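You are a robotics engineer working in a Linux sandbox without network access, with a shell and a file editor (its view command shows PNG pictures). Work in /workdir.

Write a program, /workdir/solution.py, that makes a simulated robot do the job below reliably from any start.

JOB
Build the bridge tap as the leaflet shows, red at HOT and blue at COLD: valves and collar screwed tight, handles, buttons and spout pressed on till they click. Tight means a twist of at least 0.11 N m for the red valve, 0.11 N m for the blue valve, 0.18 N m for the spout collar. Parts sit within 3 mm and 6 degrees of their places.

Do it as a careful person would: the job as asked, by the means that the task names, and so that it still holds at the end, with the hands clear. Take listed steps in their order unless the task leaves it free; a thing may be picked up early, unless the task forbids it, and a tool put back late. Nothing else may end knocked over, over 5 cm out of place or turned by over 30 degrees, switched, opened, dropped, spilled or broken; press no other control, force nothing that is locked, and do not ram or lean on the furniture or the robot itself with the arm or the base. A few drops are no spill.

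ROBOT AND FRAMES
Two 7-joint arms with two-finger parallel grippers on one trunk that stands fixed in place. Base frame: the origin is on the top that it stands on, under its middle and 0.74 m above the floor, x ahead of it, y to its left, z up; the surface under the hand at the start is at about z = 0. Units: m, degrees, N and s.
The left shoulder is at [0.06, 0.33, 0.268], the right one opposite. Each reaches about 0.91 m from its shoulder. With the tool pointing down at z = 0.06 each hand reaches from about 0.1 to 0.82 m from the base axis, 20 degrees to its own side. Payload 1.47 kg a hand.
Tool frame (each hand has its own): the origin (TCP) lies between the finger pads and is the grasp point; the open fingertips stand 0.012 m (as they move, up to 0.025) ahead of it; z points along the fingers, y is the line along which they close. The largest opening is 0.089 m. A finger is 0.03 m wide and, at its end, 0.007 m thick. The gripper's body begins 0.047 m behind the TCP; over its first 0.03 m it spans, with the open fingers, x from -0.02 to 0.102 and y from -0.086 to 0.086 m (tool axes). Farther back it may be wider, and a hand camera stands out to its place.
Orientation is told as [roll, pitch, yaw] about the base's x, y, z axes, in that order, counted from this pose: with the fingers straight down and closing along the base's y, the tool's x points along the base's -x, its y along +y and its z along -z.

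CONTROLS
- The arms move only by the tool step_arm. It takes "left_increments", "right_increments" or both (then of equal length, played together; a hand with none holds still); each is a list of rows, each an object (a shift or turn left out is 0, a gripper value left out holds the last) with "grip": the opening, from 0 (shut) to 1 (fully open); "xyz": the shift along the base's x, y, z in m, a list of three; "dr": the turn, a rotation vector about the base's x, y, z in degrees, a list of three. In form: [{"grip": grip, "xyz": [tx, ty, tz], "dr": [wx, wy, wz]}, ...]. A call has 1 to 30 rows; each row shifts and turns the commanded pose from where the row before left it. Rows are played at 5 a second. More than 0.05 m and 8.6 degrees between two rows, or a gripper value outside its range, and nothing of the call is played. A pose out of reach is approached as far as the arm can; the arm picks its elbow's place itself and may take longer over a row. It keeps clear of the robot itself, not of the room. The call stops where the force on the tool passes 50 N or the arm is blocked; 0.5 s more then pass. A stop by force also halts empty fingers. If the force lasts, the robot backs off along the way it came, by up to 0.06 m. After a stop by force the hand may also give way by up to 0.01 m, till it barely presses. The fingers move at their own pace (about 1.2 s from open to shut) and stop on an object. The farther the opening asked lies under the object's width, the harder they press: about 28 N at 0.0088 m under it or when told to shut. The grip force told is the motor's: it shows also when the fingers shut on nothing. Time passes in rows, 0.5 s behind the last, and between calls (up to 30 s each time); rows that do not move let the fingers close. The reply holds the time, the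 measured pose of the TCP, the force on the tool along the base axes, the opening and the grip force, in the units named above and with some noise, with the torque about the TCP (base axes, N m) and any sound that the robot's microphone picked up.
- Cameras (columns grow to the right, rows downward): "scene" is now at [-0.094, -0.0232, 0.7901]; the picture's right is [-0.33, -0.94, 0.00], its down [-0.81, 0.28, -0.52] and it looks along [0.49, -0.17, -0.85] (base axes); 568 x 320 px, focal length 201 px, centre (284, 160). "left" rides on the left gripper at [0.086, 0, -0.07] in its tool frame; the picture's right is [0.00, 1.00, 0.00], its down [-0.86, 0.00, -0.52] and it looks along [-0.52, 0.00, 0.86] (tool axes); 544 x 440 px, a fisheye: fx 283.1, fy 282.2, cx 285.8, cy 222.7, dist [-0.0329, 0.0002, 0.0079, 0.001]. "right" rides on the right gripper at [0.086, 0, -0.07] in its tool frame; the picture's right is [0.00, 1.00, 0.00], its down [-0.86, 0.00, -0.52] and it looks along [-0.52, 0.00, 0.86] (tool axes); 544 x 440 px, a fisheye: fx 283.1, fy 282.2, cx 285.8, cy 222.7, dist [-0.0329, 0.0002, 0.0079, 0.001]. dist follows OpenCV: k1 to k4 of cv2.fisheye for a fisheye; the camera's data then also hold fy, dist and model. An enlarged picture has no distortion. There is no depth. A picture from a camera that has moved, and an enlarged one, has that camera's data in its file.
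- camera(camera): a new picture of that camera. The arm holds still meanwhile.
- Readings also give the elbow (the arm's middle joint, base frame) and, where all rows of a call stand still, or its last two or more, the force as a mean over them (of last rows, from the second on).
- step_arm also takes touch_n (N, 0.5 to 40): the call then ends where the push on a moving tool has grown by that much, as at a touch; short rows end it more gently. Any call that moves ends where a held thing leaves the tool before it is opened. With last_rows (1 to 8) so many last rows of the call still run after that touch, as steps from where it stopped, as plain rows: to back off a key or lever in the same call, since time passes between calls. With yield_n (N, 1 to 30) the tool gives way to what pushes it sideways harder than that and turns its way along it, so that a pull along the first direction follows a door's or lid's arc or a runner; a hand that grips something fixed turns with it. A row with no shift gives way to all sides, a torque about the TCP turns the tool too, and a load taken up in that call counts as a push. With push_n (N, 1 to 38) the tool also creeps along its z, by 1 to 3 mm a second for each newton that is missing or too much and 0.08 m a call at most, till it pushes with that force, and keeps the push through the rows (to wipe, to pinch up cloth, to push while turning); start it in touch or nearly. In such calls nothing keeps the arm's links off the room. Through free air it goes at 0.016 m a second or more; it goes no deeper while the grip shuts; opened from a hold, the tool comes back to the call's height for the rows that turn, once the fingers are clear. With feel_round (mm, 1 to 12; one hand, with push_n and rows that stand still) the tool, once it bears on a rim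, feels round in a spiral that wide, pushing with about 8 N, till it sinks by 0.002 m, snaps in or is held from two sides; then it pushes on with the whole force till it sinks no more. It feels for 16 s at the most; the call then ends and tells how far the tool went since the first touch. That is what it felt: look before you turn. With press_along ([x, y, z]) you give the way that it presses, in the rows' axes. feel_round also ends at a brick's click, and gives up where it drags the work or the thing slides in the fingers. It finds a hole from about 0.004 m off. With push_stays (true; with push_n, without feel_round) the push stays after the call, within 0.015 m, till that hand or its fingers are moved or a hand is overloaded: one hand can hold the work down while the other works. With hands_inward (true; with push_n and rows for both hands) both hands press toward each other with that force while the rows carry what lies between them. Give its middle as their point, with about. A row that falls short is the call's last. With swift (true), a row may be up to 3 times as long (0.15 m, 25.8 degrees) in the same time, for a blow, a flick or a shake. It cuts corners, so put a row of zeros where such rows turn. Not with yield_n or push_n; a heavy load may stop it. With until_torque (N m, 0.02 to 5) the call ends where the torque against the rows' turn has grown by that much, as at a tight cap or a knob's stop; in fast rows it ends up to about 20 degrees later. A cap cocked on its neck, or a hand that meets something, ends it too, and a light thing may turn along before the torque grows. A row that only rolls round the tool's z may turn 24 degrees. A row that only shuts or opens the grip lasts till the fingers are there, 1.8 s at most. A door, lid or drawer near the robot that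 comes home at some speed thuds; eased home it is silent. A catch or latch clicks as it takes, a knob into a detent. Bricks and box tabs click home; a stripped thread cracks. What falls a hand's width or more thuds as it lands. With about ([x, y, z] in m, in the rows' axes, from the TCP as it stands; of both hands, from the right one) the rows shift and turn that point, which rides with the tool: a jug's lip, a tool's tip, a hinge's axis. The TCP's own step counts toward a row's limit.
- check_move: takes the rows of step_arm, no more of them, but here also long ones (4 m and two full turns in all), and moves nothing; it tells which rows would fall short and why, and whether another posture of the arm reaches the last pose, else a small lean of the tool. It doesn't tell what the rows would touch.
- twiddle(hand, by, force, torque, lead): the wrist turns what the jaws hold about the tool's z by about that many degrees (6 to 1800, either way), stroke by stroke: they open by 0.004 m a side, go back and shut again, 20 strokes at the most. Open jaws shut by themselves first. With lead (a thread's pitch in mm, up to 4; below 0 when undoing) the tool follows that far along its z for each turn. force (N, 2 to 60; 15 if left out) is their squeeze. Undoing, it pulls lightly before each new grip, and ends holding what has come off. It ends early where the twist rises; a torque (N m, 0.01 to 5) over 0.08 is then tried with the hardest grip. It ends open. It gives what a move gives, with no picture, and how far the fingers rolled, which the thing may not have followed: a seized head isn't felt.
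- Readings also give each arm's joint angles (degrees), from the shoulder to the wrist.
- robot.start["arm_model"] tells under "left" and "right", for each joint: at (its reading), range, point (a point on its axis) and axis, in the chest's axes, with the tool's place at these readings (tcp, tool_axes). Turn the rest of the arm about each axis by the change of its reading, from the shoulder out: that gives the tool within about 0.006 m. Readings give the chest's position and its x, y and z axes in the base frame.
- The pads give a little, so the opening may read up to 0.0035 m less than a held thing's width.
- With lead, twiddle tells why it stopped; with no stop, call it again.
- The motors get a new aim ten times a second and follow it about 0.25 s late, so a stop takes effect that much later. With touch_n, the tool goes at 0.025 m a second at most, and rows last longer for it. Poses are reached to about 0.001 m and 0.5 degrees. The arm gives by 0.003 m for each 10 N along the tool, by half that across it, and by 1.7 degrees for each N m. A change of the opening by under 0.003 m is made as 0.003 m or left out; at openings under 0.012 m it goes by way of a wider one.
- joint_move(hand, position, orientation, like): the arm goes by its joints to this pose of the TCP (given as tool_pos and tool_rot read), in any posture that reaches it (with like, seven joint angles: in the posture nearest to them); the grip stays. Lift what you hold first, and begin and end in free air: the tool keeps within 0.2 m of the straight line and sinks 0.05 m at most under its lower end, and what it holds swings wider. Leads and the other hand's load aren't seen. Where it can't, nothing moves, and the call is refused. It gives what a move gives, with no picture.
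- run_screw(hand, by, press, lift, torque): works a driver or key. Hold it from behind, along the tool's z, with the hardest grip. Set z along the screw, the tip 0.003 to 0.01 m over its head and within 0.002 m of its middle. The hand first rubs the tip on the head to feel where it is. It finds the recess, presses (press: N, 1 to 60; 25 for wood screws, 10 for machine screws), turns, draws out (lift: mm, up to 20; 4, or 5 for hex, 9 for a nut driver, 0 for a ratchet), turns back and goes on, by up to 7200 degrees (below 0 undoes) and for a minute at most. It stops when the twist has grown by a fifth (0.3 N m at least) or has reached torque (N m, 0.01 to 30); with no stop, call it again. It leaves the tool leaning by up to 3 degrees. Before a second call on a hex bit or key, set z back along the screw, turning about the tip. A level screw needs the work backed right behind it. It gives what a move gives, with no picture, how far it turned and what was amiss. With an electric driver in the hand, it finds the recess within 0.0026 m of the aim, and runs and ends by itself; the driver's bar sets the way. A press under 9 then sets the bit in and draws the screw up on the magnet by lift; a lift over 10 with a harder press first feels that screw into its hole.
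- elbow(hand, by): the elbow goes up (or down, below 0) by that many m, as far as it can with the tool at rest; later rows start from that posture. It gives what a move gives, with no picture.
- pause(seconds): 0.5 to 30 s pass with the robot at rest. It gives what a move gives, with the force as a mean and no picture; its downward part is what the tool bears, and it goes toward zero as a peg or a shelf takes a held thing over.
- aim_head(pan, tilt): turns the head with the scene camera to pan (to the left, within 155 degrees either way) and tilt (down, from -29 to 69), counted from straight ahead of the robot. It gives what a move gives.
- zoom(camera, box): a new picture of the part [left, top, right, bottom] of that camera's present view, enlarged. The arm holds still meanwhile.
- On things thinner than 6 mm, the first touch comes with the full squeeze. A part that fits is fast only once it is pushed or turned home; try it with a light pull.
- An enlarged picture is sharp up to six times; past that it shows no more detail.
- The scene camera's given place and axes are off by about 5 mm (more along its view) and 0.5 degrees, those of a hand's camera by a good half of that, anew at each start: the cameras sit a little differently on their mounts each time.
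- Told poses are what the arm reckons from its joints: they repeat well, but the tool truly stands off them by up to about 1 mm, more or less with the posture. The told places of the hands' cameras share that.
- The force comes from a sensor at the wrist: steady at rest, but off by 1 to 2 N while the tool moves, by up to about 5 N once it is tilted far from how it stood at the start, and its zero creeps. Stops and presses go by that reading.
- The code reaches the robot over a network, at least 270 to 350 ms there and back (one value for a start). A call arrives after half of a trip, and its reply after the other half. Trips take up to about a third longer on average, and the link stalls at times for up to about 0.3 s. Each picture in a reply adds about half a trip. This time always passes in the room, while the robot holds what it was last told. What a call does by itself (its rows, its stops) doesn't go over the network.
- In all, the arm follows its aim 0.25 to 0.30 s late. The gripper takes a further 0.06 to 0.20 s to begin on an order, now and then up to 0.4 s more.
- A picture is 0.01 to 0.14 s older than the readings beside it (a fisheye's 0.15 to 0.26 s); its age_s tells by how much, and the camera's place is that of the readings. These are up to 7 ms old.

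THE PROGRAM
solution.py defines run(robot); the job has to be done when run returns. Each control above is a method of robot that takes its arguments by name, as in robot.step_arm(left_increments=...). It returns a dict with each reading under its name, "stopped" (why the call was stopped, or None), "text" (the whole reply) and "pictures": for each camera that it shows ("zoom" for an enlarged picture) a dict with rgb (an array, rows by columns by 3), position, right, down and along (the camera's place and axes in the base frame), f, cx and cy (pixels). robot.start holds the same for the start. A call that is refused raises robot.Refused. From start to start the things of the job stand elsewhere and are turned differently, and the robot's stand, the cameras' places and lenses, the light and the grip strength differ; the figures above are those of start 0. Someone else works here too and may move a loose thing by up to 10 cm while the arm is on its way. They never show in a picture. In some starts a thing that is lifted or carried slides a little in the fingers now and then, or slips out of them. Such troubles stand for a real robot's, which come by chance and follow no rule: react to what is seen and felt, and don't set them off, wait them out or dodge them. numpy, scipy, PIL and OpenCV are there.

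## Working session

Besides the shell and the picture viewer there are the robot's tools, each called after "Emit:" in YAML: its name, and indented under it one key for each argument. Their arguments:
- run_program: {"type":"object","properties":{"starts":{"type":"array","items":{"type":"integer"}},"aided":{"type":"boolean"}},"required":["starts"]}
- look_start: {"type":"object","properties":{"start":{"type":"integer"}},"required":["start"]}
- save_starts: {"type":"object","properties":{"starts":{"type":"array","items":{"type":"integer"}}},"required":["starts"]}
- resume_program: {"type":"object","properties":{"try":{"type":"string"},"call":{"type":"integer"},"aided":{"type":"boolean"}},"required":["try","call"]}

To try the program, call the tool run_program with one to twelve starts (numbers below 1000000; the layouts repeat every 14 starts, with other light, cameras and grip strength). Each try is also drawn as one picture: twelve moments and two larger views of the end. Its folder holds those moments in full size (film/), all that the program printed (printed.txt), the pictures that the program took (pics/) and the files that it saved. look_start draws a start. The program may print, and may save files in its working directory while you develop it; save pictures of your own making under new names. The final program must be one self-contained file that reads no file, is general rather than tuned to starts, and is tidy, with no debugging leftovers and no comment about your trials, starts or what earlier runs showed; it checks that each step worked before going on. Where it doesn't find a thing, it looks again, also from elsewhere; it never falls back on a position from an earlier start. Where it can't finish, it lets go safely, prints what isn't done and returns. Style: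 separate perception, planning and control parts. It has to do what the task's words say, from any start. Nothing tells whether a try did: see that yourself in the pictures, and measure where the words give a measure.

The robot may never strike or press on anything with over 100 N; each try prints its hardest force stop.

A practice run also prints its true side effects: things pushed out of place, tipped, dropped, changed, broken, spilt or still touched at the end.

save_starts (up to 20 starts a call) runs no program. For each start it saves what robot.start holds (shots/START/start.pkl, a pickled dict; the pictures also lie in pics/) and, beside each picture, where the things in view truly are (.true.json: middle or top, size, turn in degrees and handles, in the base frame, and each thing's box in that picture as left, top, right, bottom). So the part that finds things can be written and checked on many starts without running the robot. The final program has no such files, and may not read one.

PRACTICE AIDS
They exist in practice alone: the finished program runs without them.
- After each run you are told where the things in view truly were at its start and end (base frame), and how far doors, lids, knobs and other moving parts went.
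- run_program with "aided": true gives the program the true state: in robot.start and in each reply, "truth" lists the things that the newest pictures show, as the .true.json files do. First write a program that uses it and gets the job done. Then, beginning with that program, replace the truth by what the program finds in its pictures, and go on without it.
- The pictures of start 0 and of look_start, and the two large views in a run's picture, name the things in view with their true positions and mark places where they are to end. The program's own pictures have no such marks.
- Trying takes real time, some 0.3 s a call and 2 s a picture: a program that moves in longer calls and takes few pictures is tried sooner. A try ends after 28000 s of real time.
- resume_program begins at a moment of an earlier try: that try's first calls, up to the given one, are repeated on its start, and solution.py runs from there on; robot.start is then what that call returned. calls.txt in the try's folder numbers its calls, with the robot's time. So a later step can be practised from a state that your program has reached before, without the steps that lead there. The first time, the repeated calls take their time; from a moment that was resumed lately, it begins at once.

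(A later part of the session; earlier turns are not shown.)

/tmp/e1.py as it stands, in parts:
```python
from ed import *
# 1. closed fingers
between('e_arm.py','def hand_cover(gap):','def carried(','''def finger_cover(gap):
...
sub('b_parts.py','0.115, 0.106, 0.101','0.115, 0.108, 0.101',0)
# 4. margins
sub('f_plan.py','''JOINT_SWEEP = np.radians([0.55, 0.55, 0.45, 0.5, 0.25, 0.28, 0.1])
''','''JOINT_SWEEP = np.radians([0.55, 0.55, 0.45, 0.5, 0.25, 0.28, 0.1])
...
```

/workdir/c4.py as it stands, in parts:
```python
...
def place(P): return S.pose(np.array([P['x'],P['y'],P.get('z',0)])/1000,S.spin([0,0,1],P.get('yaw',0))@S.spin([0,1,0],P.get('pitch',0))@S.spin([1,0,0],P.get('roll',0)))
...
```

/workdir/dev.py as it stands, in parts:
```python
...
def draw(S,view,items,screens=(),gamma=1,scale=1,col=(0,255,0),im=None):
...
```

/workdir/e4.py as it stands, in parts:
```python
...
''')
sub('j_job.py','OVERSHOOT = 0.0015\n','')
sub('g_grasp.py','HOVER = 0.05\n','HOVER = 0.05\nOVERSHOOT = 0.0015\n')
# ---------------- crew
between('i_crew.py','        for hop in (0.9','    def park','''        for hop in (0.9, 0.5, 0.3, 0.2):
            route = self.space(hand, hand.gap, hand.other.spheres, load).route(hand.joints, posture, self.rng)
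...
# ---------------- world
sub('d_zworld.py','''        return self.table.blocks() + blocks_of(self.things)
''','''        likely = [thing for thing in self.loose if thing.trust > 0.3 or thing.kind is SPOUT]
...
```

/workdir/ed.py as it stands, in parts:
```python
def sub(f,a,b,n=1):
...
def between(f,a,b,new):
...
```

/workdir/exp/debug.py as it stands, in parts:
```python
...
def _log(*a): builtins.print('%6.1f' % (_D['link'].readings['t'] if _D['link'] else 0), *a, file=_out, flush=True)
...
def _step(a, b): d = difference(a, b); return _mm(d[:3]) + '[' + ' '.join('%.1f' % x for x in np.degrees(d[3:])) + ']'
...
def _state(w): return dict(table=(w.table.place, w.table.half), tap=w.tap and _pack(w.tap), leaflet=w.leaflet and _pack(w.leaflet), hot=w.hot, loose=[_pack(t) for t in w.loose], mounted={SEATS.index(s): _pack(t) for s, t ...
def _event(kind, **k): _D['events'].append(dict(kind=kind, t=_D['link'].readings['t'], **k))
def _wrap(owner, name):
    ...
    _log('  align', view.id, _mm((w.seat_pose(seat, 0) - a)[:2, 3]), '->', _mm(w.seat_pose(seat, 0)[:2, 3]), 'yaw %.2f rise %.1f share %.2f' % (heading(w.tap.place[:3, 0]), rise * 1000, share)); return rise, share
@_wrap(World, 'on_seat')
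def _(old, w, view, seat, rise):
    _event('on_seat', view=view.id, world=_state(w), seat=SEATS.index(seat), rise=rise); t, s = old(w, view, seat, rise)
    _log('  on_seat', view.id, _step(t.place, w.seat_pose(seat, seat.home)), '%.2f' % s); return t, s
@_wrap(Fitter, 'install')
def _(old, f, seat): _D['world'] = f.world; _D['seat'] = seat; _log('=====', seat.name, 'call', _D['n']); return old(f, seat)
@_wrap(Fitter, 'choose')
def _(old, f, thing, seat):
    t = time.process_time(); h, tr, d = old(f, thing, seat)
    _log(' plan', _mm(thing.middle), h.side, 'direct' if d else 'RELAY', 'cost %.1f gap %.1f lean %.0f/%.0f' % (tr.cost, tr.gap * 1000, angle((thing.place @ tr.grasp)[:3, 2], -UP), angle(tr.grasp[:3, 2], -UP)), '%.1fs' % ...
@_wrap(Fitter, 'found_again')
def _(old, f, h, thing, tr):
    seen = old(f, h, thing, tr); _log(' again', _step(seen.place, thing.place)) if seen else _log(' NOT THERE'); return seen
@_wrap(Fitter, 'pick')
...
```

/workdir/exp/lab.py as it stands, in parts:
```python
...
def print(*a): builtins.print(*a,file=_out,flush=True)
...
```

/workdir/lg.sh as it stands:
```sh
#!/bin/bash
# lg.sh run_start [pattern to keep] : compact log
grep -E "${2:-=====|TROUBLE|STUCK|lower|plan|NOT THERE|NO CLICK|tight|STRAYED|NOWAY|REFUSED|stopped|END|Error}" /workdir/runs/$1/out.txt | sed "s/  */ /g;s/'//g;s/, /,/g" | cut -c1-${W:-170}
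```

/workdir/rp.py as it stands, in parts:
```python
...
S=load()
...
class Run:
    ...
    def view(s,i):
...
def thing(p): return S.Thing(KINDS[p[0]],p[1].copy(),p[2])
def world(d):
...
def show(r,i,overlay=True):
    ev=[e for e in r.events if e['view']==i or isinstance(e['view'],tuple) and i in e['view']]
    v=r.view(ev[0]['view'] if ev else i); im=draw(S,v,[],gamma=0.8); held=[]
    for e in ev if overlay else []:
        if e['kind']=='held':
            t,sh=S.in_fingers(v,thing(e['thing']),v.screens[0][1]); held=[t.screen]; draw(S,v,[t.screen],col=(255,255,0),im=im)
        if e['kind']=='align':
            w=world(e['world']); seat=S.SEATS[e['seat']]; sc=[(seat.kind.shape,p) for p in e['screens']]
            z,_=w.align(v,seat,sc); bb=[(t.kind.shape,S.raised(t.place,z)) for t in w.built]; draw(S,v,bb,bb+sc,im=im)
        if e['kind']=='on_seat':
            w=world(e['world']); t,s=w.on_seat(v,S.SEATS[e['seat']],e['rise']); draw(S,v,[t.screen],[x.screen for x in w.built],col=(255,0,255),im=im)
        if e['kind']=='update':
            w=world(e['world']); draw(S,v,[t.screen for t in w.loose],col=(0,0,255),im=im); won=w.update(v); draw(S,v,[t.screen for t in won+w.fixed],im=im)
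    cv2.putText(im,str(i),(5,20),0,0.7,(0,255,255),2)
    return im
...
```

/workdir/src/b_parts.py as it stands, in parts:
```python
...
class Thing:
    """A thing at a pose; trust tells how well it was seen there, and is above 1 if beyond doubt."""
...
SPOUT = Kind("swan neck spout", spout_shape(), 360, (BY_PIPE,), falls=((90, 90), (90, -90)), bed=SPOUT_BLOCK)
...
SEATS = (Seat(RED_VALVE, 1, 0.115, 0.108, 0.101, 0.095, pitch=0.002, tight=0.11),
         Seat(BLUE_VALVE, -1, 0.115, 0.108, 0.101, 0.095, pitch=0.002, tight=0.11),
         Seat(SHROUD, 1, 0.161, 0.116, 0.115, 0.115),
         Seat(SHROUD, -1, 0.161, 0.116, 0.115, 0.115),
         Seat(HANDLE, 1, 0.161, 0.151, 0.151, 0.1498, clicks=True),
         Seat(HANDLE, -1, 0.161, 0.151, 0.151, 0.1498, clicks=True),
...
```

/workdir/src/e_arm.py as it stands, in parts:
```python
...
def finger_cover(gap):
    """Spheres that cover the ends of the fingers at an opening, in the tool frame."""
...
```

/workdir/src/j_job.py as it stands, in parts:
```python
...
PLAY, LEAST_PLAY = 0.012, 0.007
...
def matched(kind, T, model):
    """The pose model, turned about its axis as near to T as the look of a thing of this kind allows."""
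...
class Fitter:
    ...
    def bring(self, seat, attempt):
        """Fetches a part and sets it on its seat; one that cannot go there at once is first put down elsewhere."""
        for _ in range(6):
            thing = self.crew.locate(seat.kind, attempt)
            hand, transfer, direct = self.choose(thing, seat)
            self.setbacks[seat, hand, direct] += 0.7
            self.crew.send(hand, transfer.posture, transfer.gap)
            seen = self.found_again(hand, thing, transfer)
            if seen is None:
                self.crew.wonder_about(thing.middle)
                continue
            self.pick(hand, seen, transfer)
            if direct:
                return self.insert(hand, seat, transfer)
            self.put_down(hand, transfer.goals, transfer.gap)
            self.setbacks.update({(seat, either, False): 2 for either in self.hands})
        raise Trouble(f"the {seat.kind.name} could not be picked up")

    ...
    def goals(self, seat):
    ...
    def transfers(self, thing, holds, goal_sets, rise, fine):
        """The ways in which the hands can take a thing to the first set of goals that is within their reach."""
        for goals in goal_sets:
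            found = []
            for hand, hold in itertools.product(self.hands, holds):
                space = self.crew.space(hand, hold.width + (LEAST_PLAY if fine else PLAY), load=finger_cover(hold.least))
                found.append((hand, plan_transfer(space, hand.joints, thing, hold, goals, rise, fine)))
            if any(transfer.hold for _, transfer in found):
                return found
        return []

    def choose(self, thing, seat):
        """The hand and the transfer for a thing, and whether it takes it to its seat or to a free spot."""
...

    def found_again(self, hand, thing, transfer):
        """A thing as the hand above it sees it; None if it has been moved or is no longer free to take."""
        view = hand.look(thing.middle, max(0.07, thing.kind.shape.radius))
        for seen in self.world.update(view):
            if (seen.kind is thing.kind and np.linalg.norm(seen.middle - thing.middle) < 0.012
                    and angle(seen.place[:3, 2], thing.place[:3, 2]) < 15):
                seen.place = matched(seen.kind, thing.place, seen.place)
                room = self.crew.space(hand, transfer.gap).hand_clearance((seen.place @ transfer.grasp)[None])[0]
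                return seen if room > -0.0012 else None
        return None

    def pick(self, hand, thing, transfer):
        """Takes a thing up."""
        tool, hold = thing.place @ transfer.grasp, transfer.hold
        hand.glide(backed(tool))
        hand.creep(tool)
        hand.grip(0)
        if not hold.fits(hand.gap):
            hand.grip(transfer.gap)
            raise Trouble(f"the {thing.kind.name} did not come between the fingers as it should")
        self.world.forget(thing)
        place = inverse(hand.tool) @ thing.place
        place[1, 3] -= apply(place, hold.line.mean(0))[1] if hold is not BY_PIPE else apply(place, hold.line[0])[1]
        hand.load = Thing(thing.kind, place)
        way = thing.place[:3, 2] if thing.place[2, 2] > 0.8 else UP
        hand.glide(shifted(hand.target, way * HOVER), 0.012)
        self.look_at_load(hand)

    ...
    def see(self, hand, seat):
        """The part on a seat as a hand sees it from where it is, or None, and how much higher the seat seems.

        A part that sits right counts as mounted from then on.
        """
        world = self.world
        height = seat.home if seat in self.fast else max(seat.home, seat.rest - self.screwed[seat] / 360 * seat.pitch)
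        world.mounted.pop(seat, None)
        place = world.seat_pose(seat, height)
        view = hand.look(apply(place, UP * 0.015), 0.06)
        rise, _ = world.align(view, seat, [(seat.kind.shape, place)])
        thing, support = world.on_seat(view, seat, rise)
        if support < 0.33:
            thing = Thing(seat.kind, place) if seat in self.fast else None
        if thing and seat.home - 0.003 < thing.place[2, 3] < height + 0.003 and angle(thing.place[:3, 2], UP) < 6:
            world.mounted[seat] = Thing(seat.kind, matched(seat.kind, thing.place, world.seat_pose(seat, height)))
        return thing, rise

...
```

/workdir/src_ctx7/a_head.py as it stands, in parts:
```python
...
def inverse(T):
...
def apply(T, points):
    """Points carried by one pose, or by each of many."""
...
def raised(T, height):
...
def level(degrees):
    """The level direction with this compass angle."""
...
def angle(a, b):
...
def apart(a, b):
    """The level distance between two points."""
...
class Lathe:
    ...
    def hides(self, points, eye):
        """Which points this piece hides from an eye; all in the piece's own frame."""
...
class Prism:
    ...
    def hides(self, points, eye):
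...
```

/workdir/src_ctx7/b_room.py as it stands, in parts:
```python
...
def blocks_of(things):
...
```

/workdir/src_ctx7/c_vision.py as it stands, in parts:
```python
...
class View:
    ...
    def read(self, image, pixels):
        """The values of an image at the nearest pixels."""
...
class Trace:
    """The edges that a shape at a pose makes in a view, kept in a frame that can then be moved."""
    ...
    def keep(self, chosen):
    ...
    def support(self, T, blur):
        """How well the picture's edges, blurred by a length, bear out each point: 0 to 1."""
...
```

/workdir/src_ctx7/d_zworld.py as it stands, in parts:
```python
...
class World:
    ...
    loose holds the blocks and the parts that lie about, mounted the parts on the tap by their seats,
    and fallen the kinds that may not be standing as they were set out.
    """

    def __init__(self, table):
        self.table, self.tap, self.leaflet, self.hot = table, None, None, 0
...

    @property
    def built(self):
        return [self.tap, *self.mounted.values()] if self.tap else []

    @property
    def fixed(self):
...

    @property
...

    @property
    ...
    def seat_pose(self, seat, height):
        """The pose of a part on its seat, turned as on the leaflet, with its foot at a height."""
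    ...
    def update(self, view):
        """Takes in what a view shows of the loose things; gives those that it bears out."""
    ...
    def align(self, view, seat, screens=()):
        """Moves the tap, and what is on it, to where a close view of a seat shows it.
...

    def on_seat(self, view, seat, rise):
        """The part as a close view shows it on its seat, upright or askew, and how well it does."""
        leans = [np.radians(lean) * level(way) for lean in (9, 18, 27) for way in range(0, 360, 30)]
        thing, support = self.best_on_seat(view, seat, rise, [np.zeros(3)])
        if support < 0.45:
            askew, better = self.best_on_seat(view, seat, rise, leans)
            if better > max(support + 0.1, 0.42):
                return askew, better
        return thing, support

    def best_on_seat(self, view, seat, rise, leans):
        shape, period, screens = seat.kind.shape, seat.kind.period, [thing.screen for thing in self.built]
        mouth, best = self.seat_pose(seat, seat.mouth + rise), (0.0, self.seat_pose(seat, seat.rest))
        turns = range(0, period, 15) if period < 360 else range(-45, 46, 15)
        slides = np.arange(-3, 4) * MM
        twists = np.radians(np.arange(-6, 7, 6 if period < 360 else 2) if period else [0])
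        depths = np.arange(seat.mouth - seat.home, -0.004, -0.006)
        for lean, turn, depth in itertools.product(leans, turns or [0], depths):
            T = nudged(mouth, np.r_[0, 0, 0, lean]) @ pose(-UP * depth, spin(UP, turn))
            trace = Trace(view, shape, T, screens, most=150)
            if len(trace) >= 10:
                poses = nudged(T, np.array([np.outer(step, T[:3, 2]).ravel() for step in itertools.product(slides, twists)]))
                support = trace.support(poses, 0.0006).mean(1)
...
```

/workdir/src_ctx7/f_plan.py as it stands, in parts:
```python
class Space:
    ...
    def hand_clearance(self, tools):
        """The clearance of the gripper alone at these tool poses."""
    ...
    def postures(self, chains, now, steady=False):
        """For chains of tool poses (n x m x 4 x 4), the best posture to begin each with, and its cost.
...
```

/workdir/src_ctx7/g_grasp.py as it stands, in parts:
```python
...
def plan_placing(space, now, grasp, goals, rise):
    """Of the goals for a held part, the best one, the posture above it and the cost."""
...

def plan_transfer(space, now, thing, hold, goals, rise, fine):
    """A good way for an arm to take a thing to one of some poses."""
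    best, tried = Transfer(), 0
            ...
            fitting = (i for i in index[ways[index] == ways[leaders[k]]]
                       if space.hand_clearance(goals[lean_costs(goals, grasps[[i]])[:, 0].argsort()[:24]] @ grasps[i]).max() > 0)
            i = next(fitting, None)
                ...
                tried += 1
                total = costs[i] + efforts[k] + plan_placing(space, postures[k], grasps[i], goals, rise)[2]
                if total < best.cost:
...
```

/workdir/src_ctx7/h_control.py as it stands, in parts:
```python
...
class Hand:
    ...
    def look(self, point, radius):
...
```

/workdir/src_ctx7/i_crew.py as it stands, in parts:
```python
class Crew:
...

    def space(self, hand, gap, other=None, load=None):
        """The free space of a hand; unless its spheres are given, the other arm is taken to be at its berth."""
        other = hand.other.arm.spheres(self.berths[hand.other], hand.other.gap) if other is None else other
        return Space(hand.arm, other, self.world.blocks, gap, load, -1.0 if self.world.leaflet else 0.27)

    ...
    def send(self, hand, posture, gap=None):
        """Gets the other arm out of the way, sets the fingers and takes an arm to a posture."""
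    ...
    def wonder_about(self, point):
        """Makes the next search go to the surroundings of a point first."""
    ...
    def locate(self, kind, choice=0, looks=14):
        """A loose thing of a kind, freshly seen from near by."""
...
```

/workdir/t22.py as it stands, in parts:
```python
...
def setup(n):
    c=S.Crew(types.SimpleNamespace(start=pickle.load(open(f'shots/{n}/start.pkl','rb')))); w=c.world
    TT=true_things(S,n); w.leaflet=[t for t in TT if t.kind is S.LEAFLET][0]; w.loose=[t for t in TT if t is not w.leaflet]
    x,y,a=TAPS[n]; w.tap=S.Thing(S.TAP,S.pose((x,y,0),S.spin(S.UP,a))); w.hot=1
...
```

```bash
cd /workdir && grep -n "JOINT_SWEEP =" src/*; python3 - <<'EOF'
s=open('/tmp/e1.py').read()
s='from ed import *\n'+s[s.index('# 4. margins'):].replace("sub('f_plan.py','''JOINT_SWEEP","sub('e_arm.py','''JOINT_SWEEP")
open('/tmp/e1b.py','w').write(s)
EOF
PYTHONPATH=/workdir python3 /tmp/e1b.py; cat > t28.py <<'EOF'
from rp import *
import time
def bare(w,view,thing,rise):
    screens=[b.screen for b in w.built]; sup=[]; into=S.inverse(thing.place)
    for b in w.built:
        P=S.raised(b.place,rise)
        tr=S.Trace(view,b.kind.shape,P,[(s,S.raised(p,rise)) for s,p in screens],most=2000)
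        if len(tr)==0: continue
        tr.keep(thing.kind.shape.hides(S.apply(into@b.place,tr.points),S.apply(into,view.eye-S.UP*rise)))
        if len(tr): sup+=list(tr.support(P,0.0006))
    return (np.mean(sup) if sup else 0),len(sup)
for name in sys.argv[1:]:
    r=Run(name)
    for e in r.events:
        if e['kind']!='on_seat': continue
        v=r.view(e['view']); w=world(e['world']); seat=S.SEATS[e['seat']]
        rise,_=w.align(v,seat,[(seat.kind.shape,w.seat_pose(seat,seat.home))])
        t,s=w.best_on_seat(v,seat,rise,[np.zeros(3)])
        print(name[-6:],e['view'],seat.name,'z %.1f sup %.2f'%(t.place[2,3]*1000-seat.home*1000,s),'bare %.2f n %d'%bare(w,v,S.Thing(seat.kind,w.seat_pose(seat,seat.rest)),rise),flush=True)
EOF
export OMP_NUM_THREADS=1 OPENBLAS_NUM_THREADS=1; (python3 t28.py 024_start1 024_start2 > /tmp/a.txt 2>&1 &  python3 t28.py 024_start4 024_start5 > /tmp/b.txt 2>&1; wait); cat /tmp/a.txt /tmp/b.txt
```

```text
src/e_arm.py:197:JOINT_SWEEP = np.radians([0.55, 0.55, 0.45, 0.5, 0.25, 0.28, 0.1])
start1 24 red valve at HOT z 5.8 sup 0.71 bare 0.00 n 0
start1 25 red valve at HOT z 6.3 sup 0.71 bare 0.20 n 137
start1 26 red valve at HOT z -0.4 sup 0.65 bare 0.19 n 116
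start1 37 blue valve at COLD z 14.5 sup 0.19 bare 0.84 n 136
start1 38 blue valve at COLD z -0.0 sup 0.16 bare 0.83 n 133
start1 44 blue valve at COLD z 5.8 sup 0.72 bare 0.00 n 0
start1 45 blue valve at COLD z 6.0 sup 0.73 bare 0.15 n 120
start1 46 blue valve at COLD z 0.4 sup 0.66 bare 0.20 n 133
start1 52 valve shroud at HOT z 0.3 sup 0.72 bare 0.08 n 170
start1 54 valve shroud at COLD z -2.9 sup 0.37 bare 0.67 n 181
start1 60 cross handle at HOT z 0.4 sup 0.62 bare 0.12 n 176
start1 73 cross handle at COLD z -1.3 sup 0.11 bare 0.60 n 183
start1 95 cross handle at COLD z 2.7 sup 0.15 bare 0.54 n 135
start1 114 cross handle at COLD z -0.5 sup 0.10 bare 0.58 n 152
start1 133 cross handle at COLD z 2.9 sup 0.10 bare 0.54 n 135
start1 143 cross handle at COLD z -0.3 sup 0.12 bare 0.54 n 136
start2 25 red valve at HOT z -3.0 sup 0.16 bare 0.80 n 132
start2 32 red valve at HOT z 0.7 sup 0.17 bare 0.87 n 136
start2 33 red valve at HOT z 1.1 sup 0.17 bare 0.83 n 134
start2 36 red valve at HOT z -1.5 sup 0.12 bare 0.73 n 132
start2 44 red valve at HOT z 0.2 sup 0.17 bare 0.87 n 134
start2 45 red valve at HOT z 0.8 sup 0.14 bare 0.73 n 135
start2 51 red valve at HOT z 5.5 sup 0.70 bare 0.22 n 85
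start2 52 red valve at HOT z 5.4 sup 0.73 bare 0.16 n 124
start2 53 red valve at HOT z 0.2 sup 0.63 bare 0.20 n 111
start2 59 blue valve at COLD z 15.4 sup 0.25 bare 0.75 n 136
start2 66 blue valve at COLD z 2.1 sup 0.18 bare 0.87 n 136
start4 20 red valve at HOT z 0.2 sup 0.13 bare 0.72 n 132
start4 27 red valve at HOT z 0.5 sup 0.15 bare 0.78 n 133
start4 34 red valve at HOT z 15.0 sup 0.25 bare 0.79 n 132
start4 35 red valve at HOT z 2.3 sup 0.14 bare 0.68 n 131
start4 42 red valve at HOT z -0.5 sup 0.14 bare 0.70 n 144
start4 52 red valve at HOT z 5.6 sup 0.61 bare 0.00 n 0
start4 53 red valve at HOT z 5.6 sup 0.69 bare 0.20 n 143
start4 54 red valve at HOT z 0.9 sup 0.71 bare 0.19 n 112
start4 67 blue valve at COLD z 2.3 sup 0.12 bare 0.63 n 131
start4 74 blue valve at COLD z 15.4 sup 0.20 bare 0.66 n 133
start4 86 blue valve at COLD z 0.9 sup 0.12 bare 0.63 n 133
start5 20 red valve at HOT z 5.8 sup 0.72 bare 0.18 n 126
start5 21 red valve at HOT z 6.4 sup 0.75 bare 0.19 n 115
start5 22 red valve at HOT z 0.1 sup 0.70 bare 0.24 n 128
start5 36 blue valve at COLD z 3.8 sup 0.17 bare 0.80 n 130
start5 49 blue valve at COLD z -0.0 sup 0.14 bare 0.80 n 132
start5 50 blue valve at COLD z 2.7 sup 0.15 bare 0.81 n 131
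start5 53 blue valve at COLD z 14.9 sup 0.10 bare 0.73 n 132
start5 65 blue valve at COLD z 15.2 sup 0.19 bare 0.68 n 128
```

```bash
cd /workdir && cat > /tmp/e2.py <<'EOF'
from ed import *
between('d_zworld.py','    def on_seat(self','    def best_on_seat','''    def on_seat(self, view, seat, rise):
        """The part as a close view shows it on its seat, upright or askew; None if it is not seen there."""
        leans = [np.radians(lean) * level(way) for lean in (9, 18, 27) for way in range(0, 360, 30)]
        thing, support = self.best_on_seat(view, seat, rise, [np.zeros(3)])
        bare = self.bareness(view, seat, rise)
        if max(support, bare) < 0.5:
            askew, better = self.best_on_seat(view, seat, rise, leans)
            if better > max(support + 0.1, 0.42):
                thing, support = askew, better
        return thing if support > max(bare, 0.3) else None

    def bareness(self, view, seat, rise):
        """How well a view bears out the edges of the tap that a part on its seat would hide."""
        screens = [(thing.kind.shape, raised(thing.place, rise)) for thing in self.built]
        place, support = self.seat_pose(seat, seat.rest + rise), []
        for screen in screens:
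            trace = Trace(view, *screen, screens, place, most=2000)
            trace.keep(seat.kind.shape.hides(trace.points, apply(inverse(place), view.eye)))
            support += list(trace.support(place, 0.0006)) if len(trace) else []
        return np.mean(support) if len(support) >= 10 else 0.0

''')
sub('j_job.py','''        thing, support = world.on_seat(view, seat, rise)
        if support < 0.33:
            thing = Thing(seat.kind, place) if seat in self.fast else None
''','''        thing = world.on_seat(view, seat, rise) or (Thing(seat.kind, place) if seat in self.fast else None)
''')
s=open('/workdir/exp/debug.py').read()
a=s.index("@_wrap(World, 'on_seat')"); b=s.index("@_wrap(Fitter, 'install')")
s=s[:a]+'''@_wrap(World, 'on_seat')
def _(old, w, view, seat, rise):
    _event('on_seat', view=view.id, world=_state(w), seat=SEATS.index(seat), rise=rise); _D['sup'] = []; t = old(w, view, seat, rise)
    _log('  on_seat', view.id, _step(t.place, w.seat_pose(seat, seat.home)) if t else None, ' '.join('%.2f' % s for s in _D['sup'])); return t
@_wrap(World, 'best_on_seat')
def _(old, *a): t, s = old(*a); _D['sup'].append(s); return t, s
@_wrap(World, 'bareness')
def _(old, *a): s = old(*a); _D['sup'].append(s); return s
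'''+s[b:]
open('/workdir/exp/debug.py','w').write(s)
s=open('/workdir/rp.py').read()
s=s.replace("t,s=w.on_seat(v,S.SEATS[e['seat']],e['rise']); draw(S,v,[t.screen],","t=w.on_seat(v,S.SEATS[e['seat']],e['rise']); draw(S,v,[t.screen] if t else [],")
open('/workdir/rp.py','w').write(s)
EOF
PYTHONPATH=/workdir python3 /tmp/e2.py; cat dev.py | head -30; export OMP_NUM_THREADS=1 OPENBLAS_NUM_THREADS=1; (timeout 560 python3 t22.py 0 1 2 3 4 5 6 > /tmp/a.txt 2>&1 &  timeout 560 python3 t22.py 7 8 9 10 11 12 13 > /tmp/b.txt 2>&1; wait); cat /tmp/a.txt /tmp/b.txt | grep -E "^--|RELAY|NOWAY|Error|Trouble" | cut -c1-150
```

```text
import glob,pickle,numpy as np,cv2,sys,os
def load(*names):
    g={'__name__':'sol'}; 
    import types; m=types.ModuleType('sol'); sys.modules['sol']=m
    for f in sorted(glob.glob('/workdir/src/*.py')):
        if not names or os.path.basename(f)[0] in names:
            exec(compile(open(f).read(),f,'exec'),m.__dict__)
    return m
def told(p):
    T=np.eye(4);R=np.column_stack([p['right'],p['down'],p['along']]);u,_,v=np.linalg.svd(R);T[:3,:3]=u@v;T[:3,3]=p['position'];return T
from scipy.spatial.transform import Rotation as Rot
def tool(st,h):
    T=np.eye(4);T[:3,:3]=Rot.from_euler('xyz',st[h+'_tool_rot'],degrees=True).as_matrix()@np.diag([-1.,1,-1]);T[:3,3]=st[h+'_tool_pos'];return T
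def draw(S,view,items,screens=(),gamma=1,scale=1,col=(0,255,0),im=None):
    if im is None:
        im=(255*np.clip(view.rgb[...,::-1]/255.,0,1)**gamma).astype(np.uint8).copy()
        if scale!=1: im=cv2.resize(im,None,fx=scale,fy=scale,interpolation=cv2.INTER_CUBIC)
    for it in items:
        px=it if isinstance(it,np.ndarray) else S.Trace(view,it[0],it[1],screens,most=1500).pixels(it[1])
        for u in px: cv2.circle(im,tuple((((u+0.5)*scale-0.5)*16).astype(int)),8,col,-1,cv2.LINE_AA,4)
    return im
-- 0 berths [array([ 10, -38,   0, 122,   0,  94,   0]), array([-80, -15,   0, 105,   0,  88,   0])]
blue valve  [ 0.14 -0.07] l RELAY 1.1 15/15 7s [ 74 13 1 124 7 56 20] 4:1.2 -> [ 52 46 -1 78 14 45 132] 5:1.8
    raise Trouble(f"the {kind.name} cannot be reached")
sol.Trouble: the swan neck spout cannot be reached
-- 7 berths [array([-35, -15,   0, 105,   0,  88,   0]), array([-110,  -15,    0,  105,    0,   88,    0])]
blue valve  [ 0.15 -0.  ] l RELAY 0.9 0/0 5s [ 75 -8 0 154 0 33 36] 4:1.6 -> [65 41 0 84 0 55 44] 5:1.8
    raise Trouble(f"the {kind.name} cannot be reached")
sol.Trouble: the swan neck spout cannot be reached
```

```bash
cd /workdir && cat > /tmp/e3.py <<'EOF'
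from ed import *
sub('d_zworld.py','''    @property
    def blocks(self):
        likely = [thing for thing in self.loose if thing.trust > 0.3 or thing.kind is SPOUT]
        return self.table.blocks() + blocks_of(self.fixed + likely)
''','''    def blocks(self, without=None):
        likely = [thing for thing in self.loose if thing.trust > 0.3 or thing.kind is SPOUT]
        return self.table.blocks() + blocks_of(thing for thing in self.fixed + likely if thing is not without)
''')
sub('i_crew.py','other=None, load=None):','other=None, load=None, without=None):')
sub('i_crew.py','self.world.blocks, gap','self.world.blocks(without), gap')
sub('j_job.py','''                space = self.crew.space(hand, hold.width + (LEAST_PLAY if fine else PLAY), load=finger_cover(hold.least))
                found.append((hand, plan_transfer(space, hand.joints, thing, hold, goals, rise, fine)))
''','''                gap = hold.width + (LEAST_PLAY if fine else PLAY)
                spaces = self.crew.space(hand, gap), self.crew.space(hand, gap, None, finger_cover(hold.least), thing)
                found.append((hand, plan_transfer(*spaces, hand.joints, thing, hold, goals, rise, fine)))
''')
sub('g_grasp.py','''def plan_transfer(space, now, thing, hold, goals, rise, fine):
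    """A good way for an arm to take a thing to one of some poses."""''','''def plan_transfer(space, laden, now, thing, hold, goals, rise, fine):
    """A good way for an arm to take a thing to one of some poses; laden is its free space once it has the thing."""''')
sub('g_grasp.py','if space.hand_clearance(goals[lean','if laden.hand_clearance(goals[lean')
sub('g_grasp.py','plan_placing(space, postures[k]','plan_placing(laden, postures[k]')
EOF
PYTHONPATH=/workdir python3 /tmp/e3.py; grep -n "\.blocks\b" src/*.py | grep -v "shape.blocks\|MAST"; sed -i 's/w.loose=\[t for t in TT if t is not w.leaflet\]/w.loose=[S.Thing(t.kind,t.place,1.5) for t in TT if t is not w.leaflet]/' t22.py
export OMP_NUM_THREADS=1 OPENBLAS_NUM_THREADS=1; (timeout 570 python3 t22.py 0 1 2 3 4 5 6 > /tmp/a.txt 2>&1 &  timeout 570 python3 t22.py 7 8 9 10 11 12 13 > /tmp/b.txt 2>&1; wait); cat /tmp/a.txt /tmp/b.txt | grep -E "^--|RELAY|NOWAY|Error|Trouble" | cut -c1-50
```

```text
src/a_head.py:248:        self.blocks = [piece.block() for piece in pieces]
src/d_zworld.py:57:        return self.table.blocks() + blocks_of(thing for thing in self.fixed + likely if thing is not without)
src/i_crew.py:18:        return Space(hand.arm, other, self.world.blocks(without), gap, load, -1.0 if self.world.leaflet else 0.27)
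-- 0 berths [array([ 10, -38,   0, 122,   0,  94, 
red valve   [ 0.17 -0.21] l RELAY 3.4 15/15 7s [ 7
blue valve  [ 0.14 -0.07] r RELAY 1.3 15/15 2s [ 7
-- 1 berths [array([-50, -15,   0, 105,   0,  88, 
blue valve  [0.12 0.19] r RELAY 1.0 15/15 5s [ 74 
-- 2 berths [array([-35, -15,   0, 105,   0,  88, 
red valve   [0.12 0.01] l RELAY 1.2 15/15 3s [ 78 
blue valve  [0.18 0.08] r RELAY 1.0 0/0 5s [ 74 7 
-- 3 berths [array([ 10, -38,   0, 122,   0,  94, 
red valve   [ 0.22 -0.18] l RELAY 1.8 15/15 1s [ 7
blue valve  [ 0.14 -0.06] r RELAY 1.8 15/15 2s [ 7
-- 4 berths [array([-50, -15,   0, 105,   0,  88, 
red valve   [0.12 0.17] r RELAY 1.2 15/15 4s [ 85 
-- 5 berths [array([-45, -15,   0, 105,   0,  88, 
-- 6 berths [array([-55, -15,   0, 105,   0,  88, 
blue valve  [0.05 0.22] r RELAY 1.4 15/15 3s [ 90 
-- 7 berths [array([-35, -15,   0, 105,   0,  88, 
blue valve  [ 0.15 -0.  ] l RELAY 1.0 0/0 2s [ 73 
-- 8 berths [array([ 10, -38,   0, 122,   0,  94, 
red valve   [ 0.19 -0.21] l RELAY 1.4 15/15 4s [ 7
-- 9 berths [array([-35, -15,   0, 105,   0,  88, 
blue valve  [0.22 0.  ] l RELAY 1.0 0/0 1s [ 62 -3
-- 10 berths [array([-50, -15,   0, 105,   0,  88,
blue valve  [0.28 0.29] r RELAY 0.8 0/0 3s [74 47 
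-- 11 berths [array([-35, -15,   0, 105,   0,  88,
blue valve  [ 0.12 -0.01] l RELAY 0.9 15/15 2s [ 7
-- 12 berths [array([-35, -15,   0, 105,   0,  88,
red valve   [ 0.24 -0.08] r RELAY 1.1 15/15 1s [ 5
blue valve  [0.14 0.05] r RELAY 0.7 0/0 3s [ 77 0 
-- 13 berths [array([-35, -15,   0, 105,   0,  88,
blue valve  [0.13 0.06] l RELAY 1.3 15/15 2s [ 47 
```

```bash
cd /workdir && tail -2 /tmp/a.txt /tmp/b.txt | cut -c1-100; cat > /tmp/e4.py <<'EOF'
from ed import *
between('j_job.py','        for _ in range(6):\n            thing = self.crew.locate','            if direct:\n                return self.insert','''        seen = None
        for _ in range(7):
            thing = seen or self.crew.locate(seat.kind, attempt)
            hand, transfer, direct = self.choose(thing, seat)
            self.setbacks[seat, hand, direct] += 0.7
            self.crew.send(hand, transfer.posture, transfer.gap)
            seen = self.found_again(hand, thing)
            if seen is None or not self.as_planned(hand, seen, thing, transfer):
                continue
            self.pick(hand, seen, transfer)
            seen = None
''')
between('j_job.py','    def found_again(self','    def pick(self','''    def found_again(self, hand, thing):
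        """A thing as the hand above it sees it, or None."""
        view = hand.look(thing.middle, max(0.07, thing.kind.shape.radius))
        found = [seen for seen in self.world.update(view) if seen.kind is thing.kind]
        seen = min(found, key=lambda seen: apart(seen.middle, thing.middle), default=None)
        if seen is None or apart(seen.middle, thing.middle) > (0.05 if seen.trust > 1 else 0.012):
            self.crew.wonder_about(thing.middle)
            return None
        return seen

    def as_planned(self, hand, seen, thing, transfer):
        """Whether a thing that is seen anew can still be taken as was planned."""
        if np.linalg.norm(seen.middle - thing.middle) > 0.012 or angle(seen.place[:3, 2], thing.place[:3, 2]) > 15:
            return False
        seen.place = matched(seen.kind, thing.place, seen.place)
        return self.crew.space(hand, transfer.gap).hand_clearance((seen.place @ transfer.grasp)[None])[0] > -0.0012

''')
s=open('/workdir/exp/debug.py').read()
s=s.replace('''def _(old, f, h, thing, tr):
    seen = old(f, h, thing, tr); _log(' again', _step(seen.place, thing.place)) if seen else _log(' NOT THERE'); return seen''','''def _(old, f, h, thing):
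    seen = old(f, h, thing); seen or _log(' NOT THERE'); return seen
@_wrap(Fitter, 'as_planned')
def _(old, f, h, seen, thing, tr):
    ok = old(f, h, seen, thing, tr); _log(' again' if ok else ' NOT AS PLANNED', _step(seen.place, thing.place)); return ok''')
open('/workdir/exp/debug.py','w').write(s)
EOF
PYTHONPATH=/workdir python3 /tmp/e4.py; sed -i 's/NOT THERE|/NOT |/' lg.sh; ./mk.sh exp/debug.py
```

```text
tail: option used in invalid context -- 2
```

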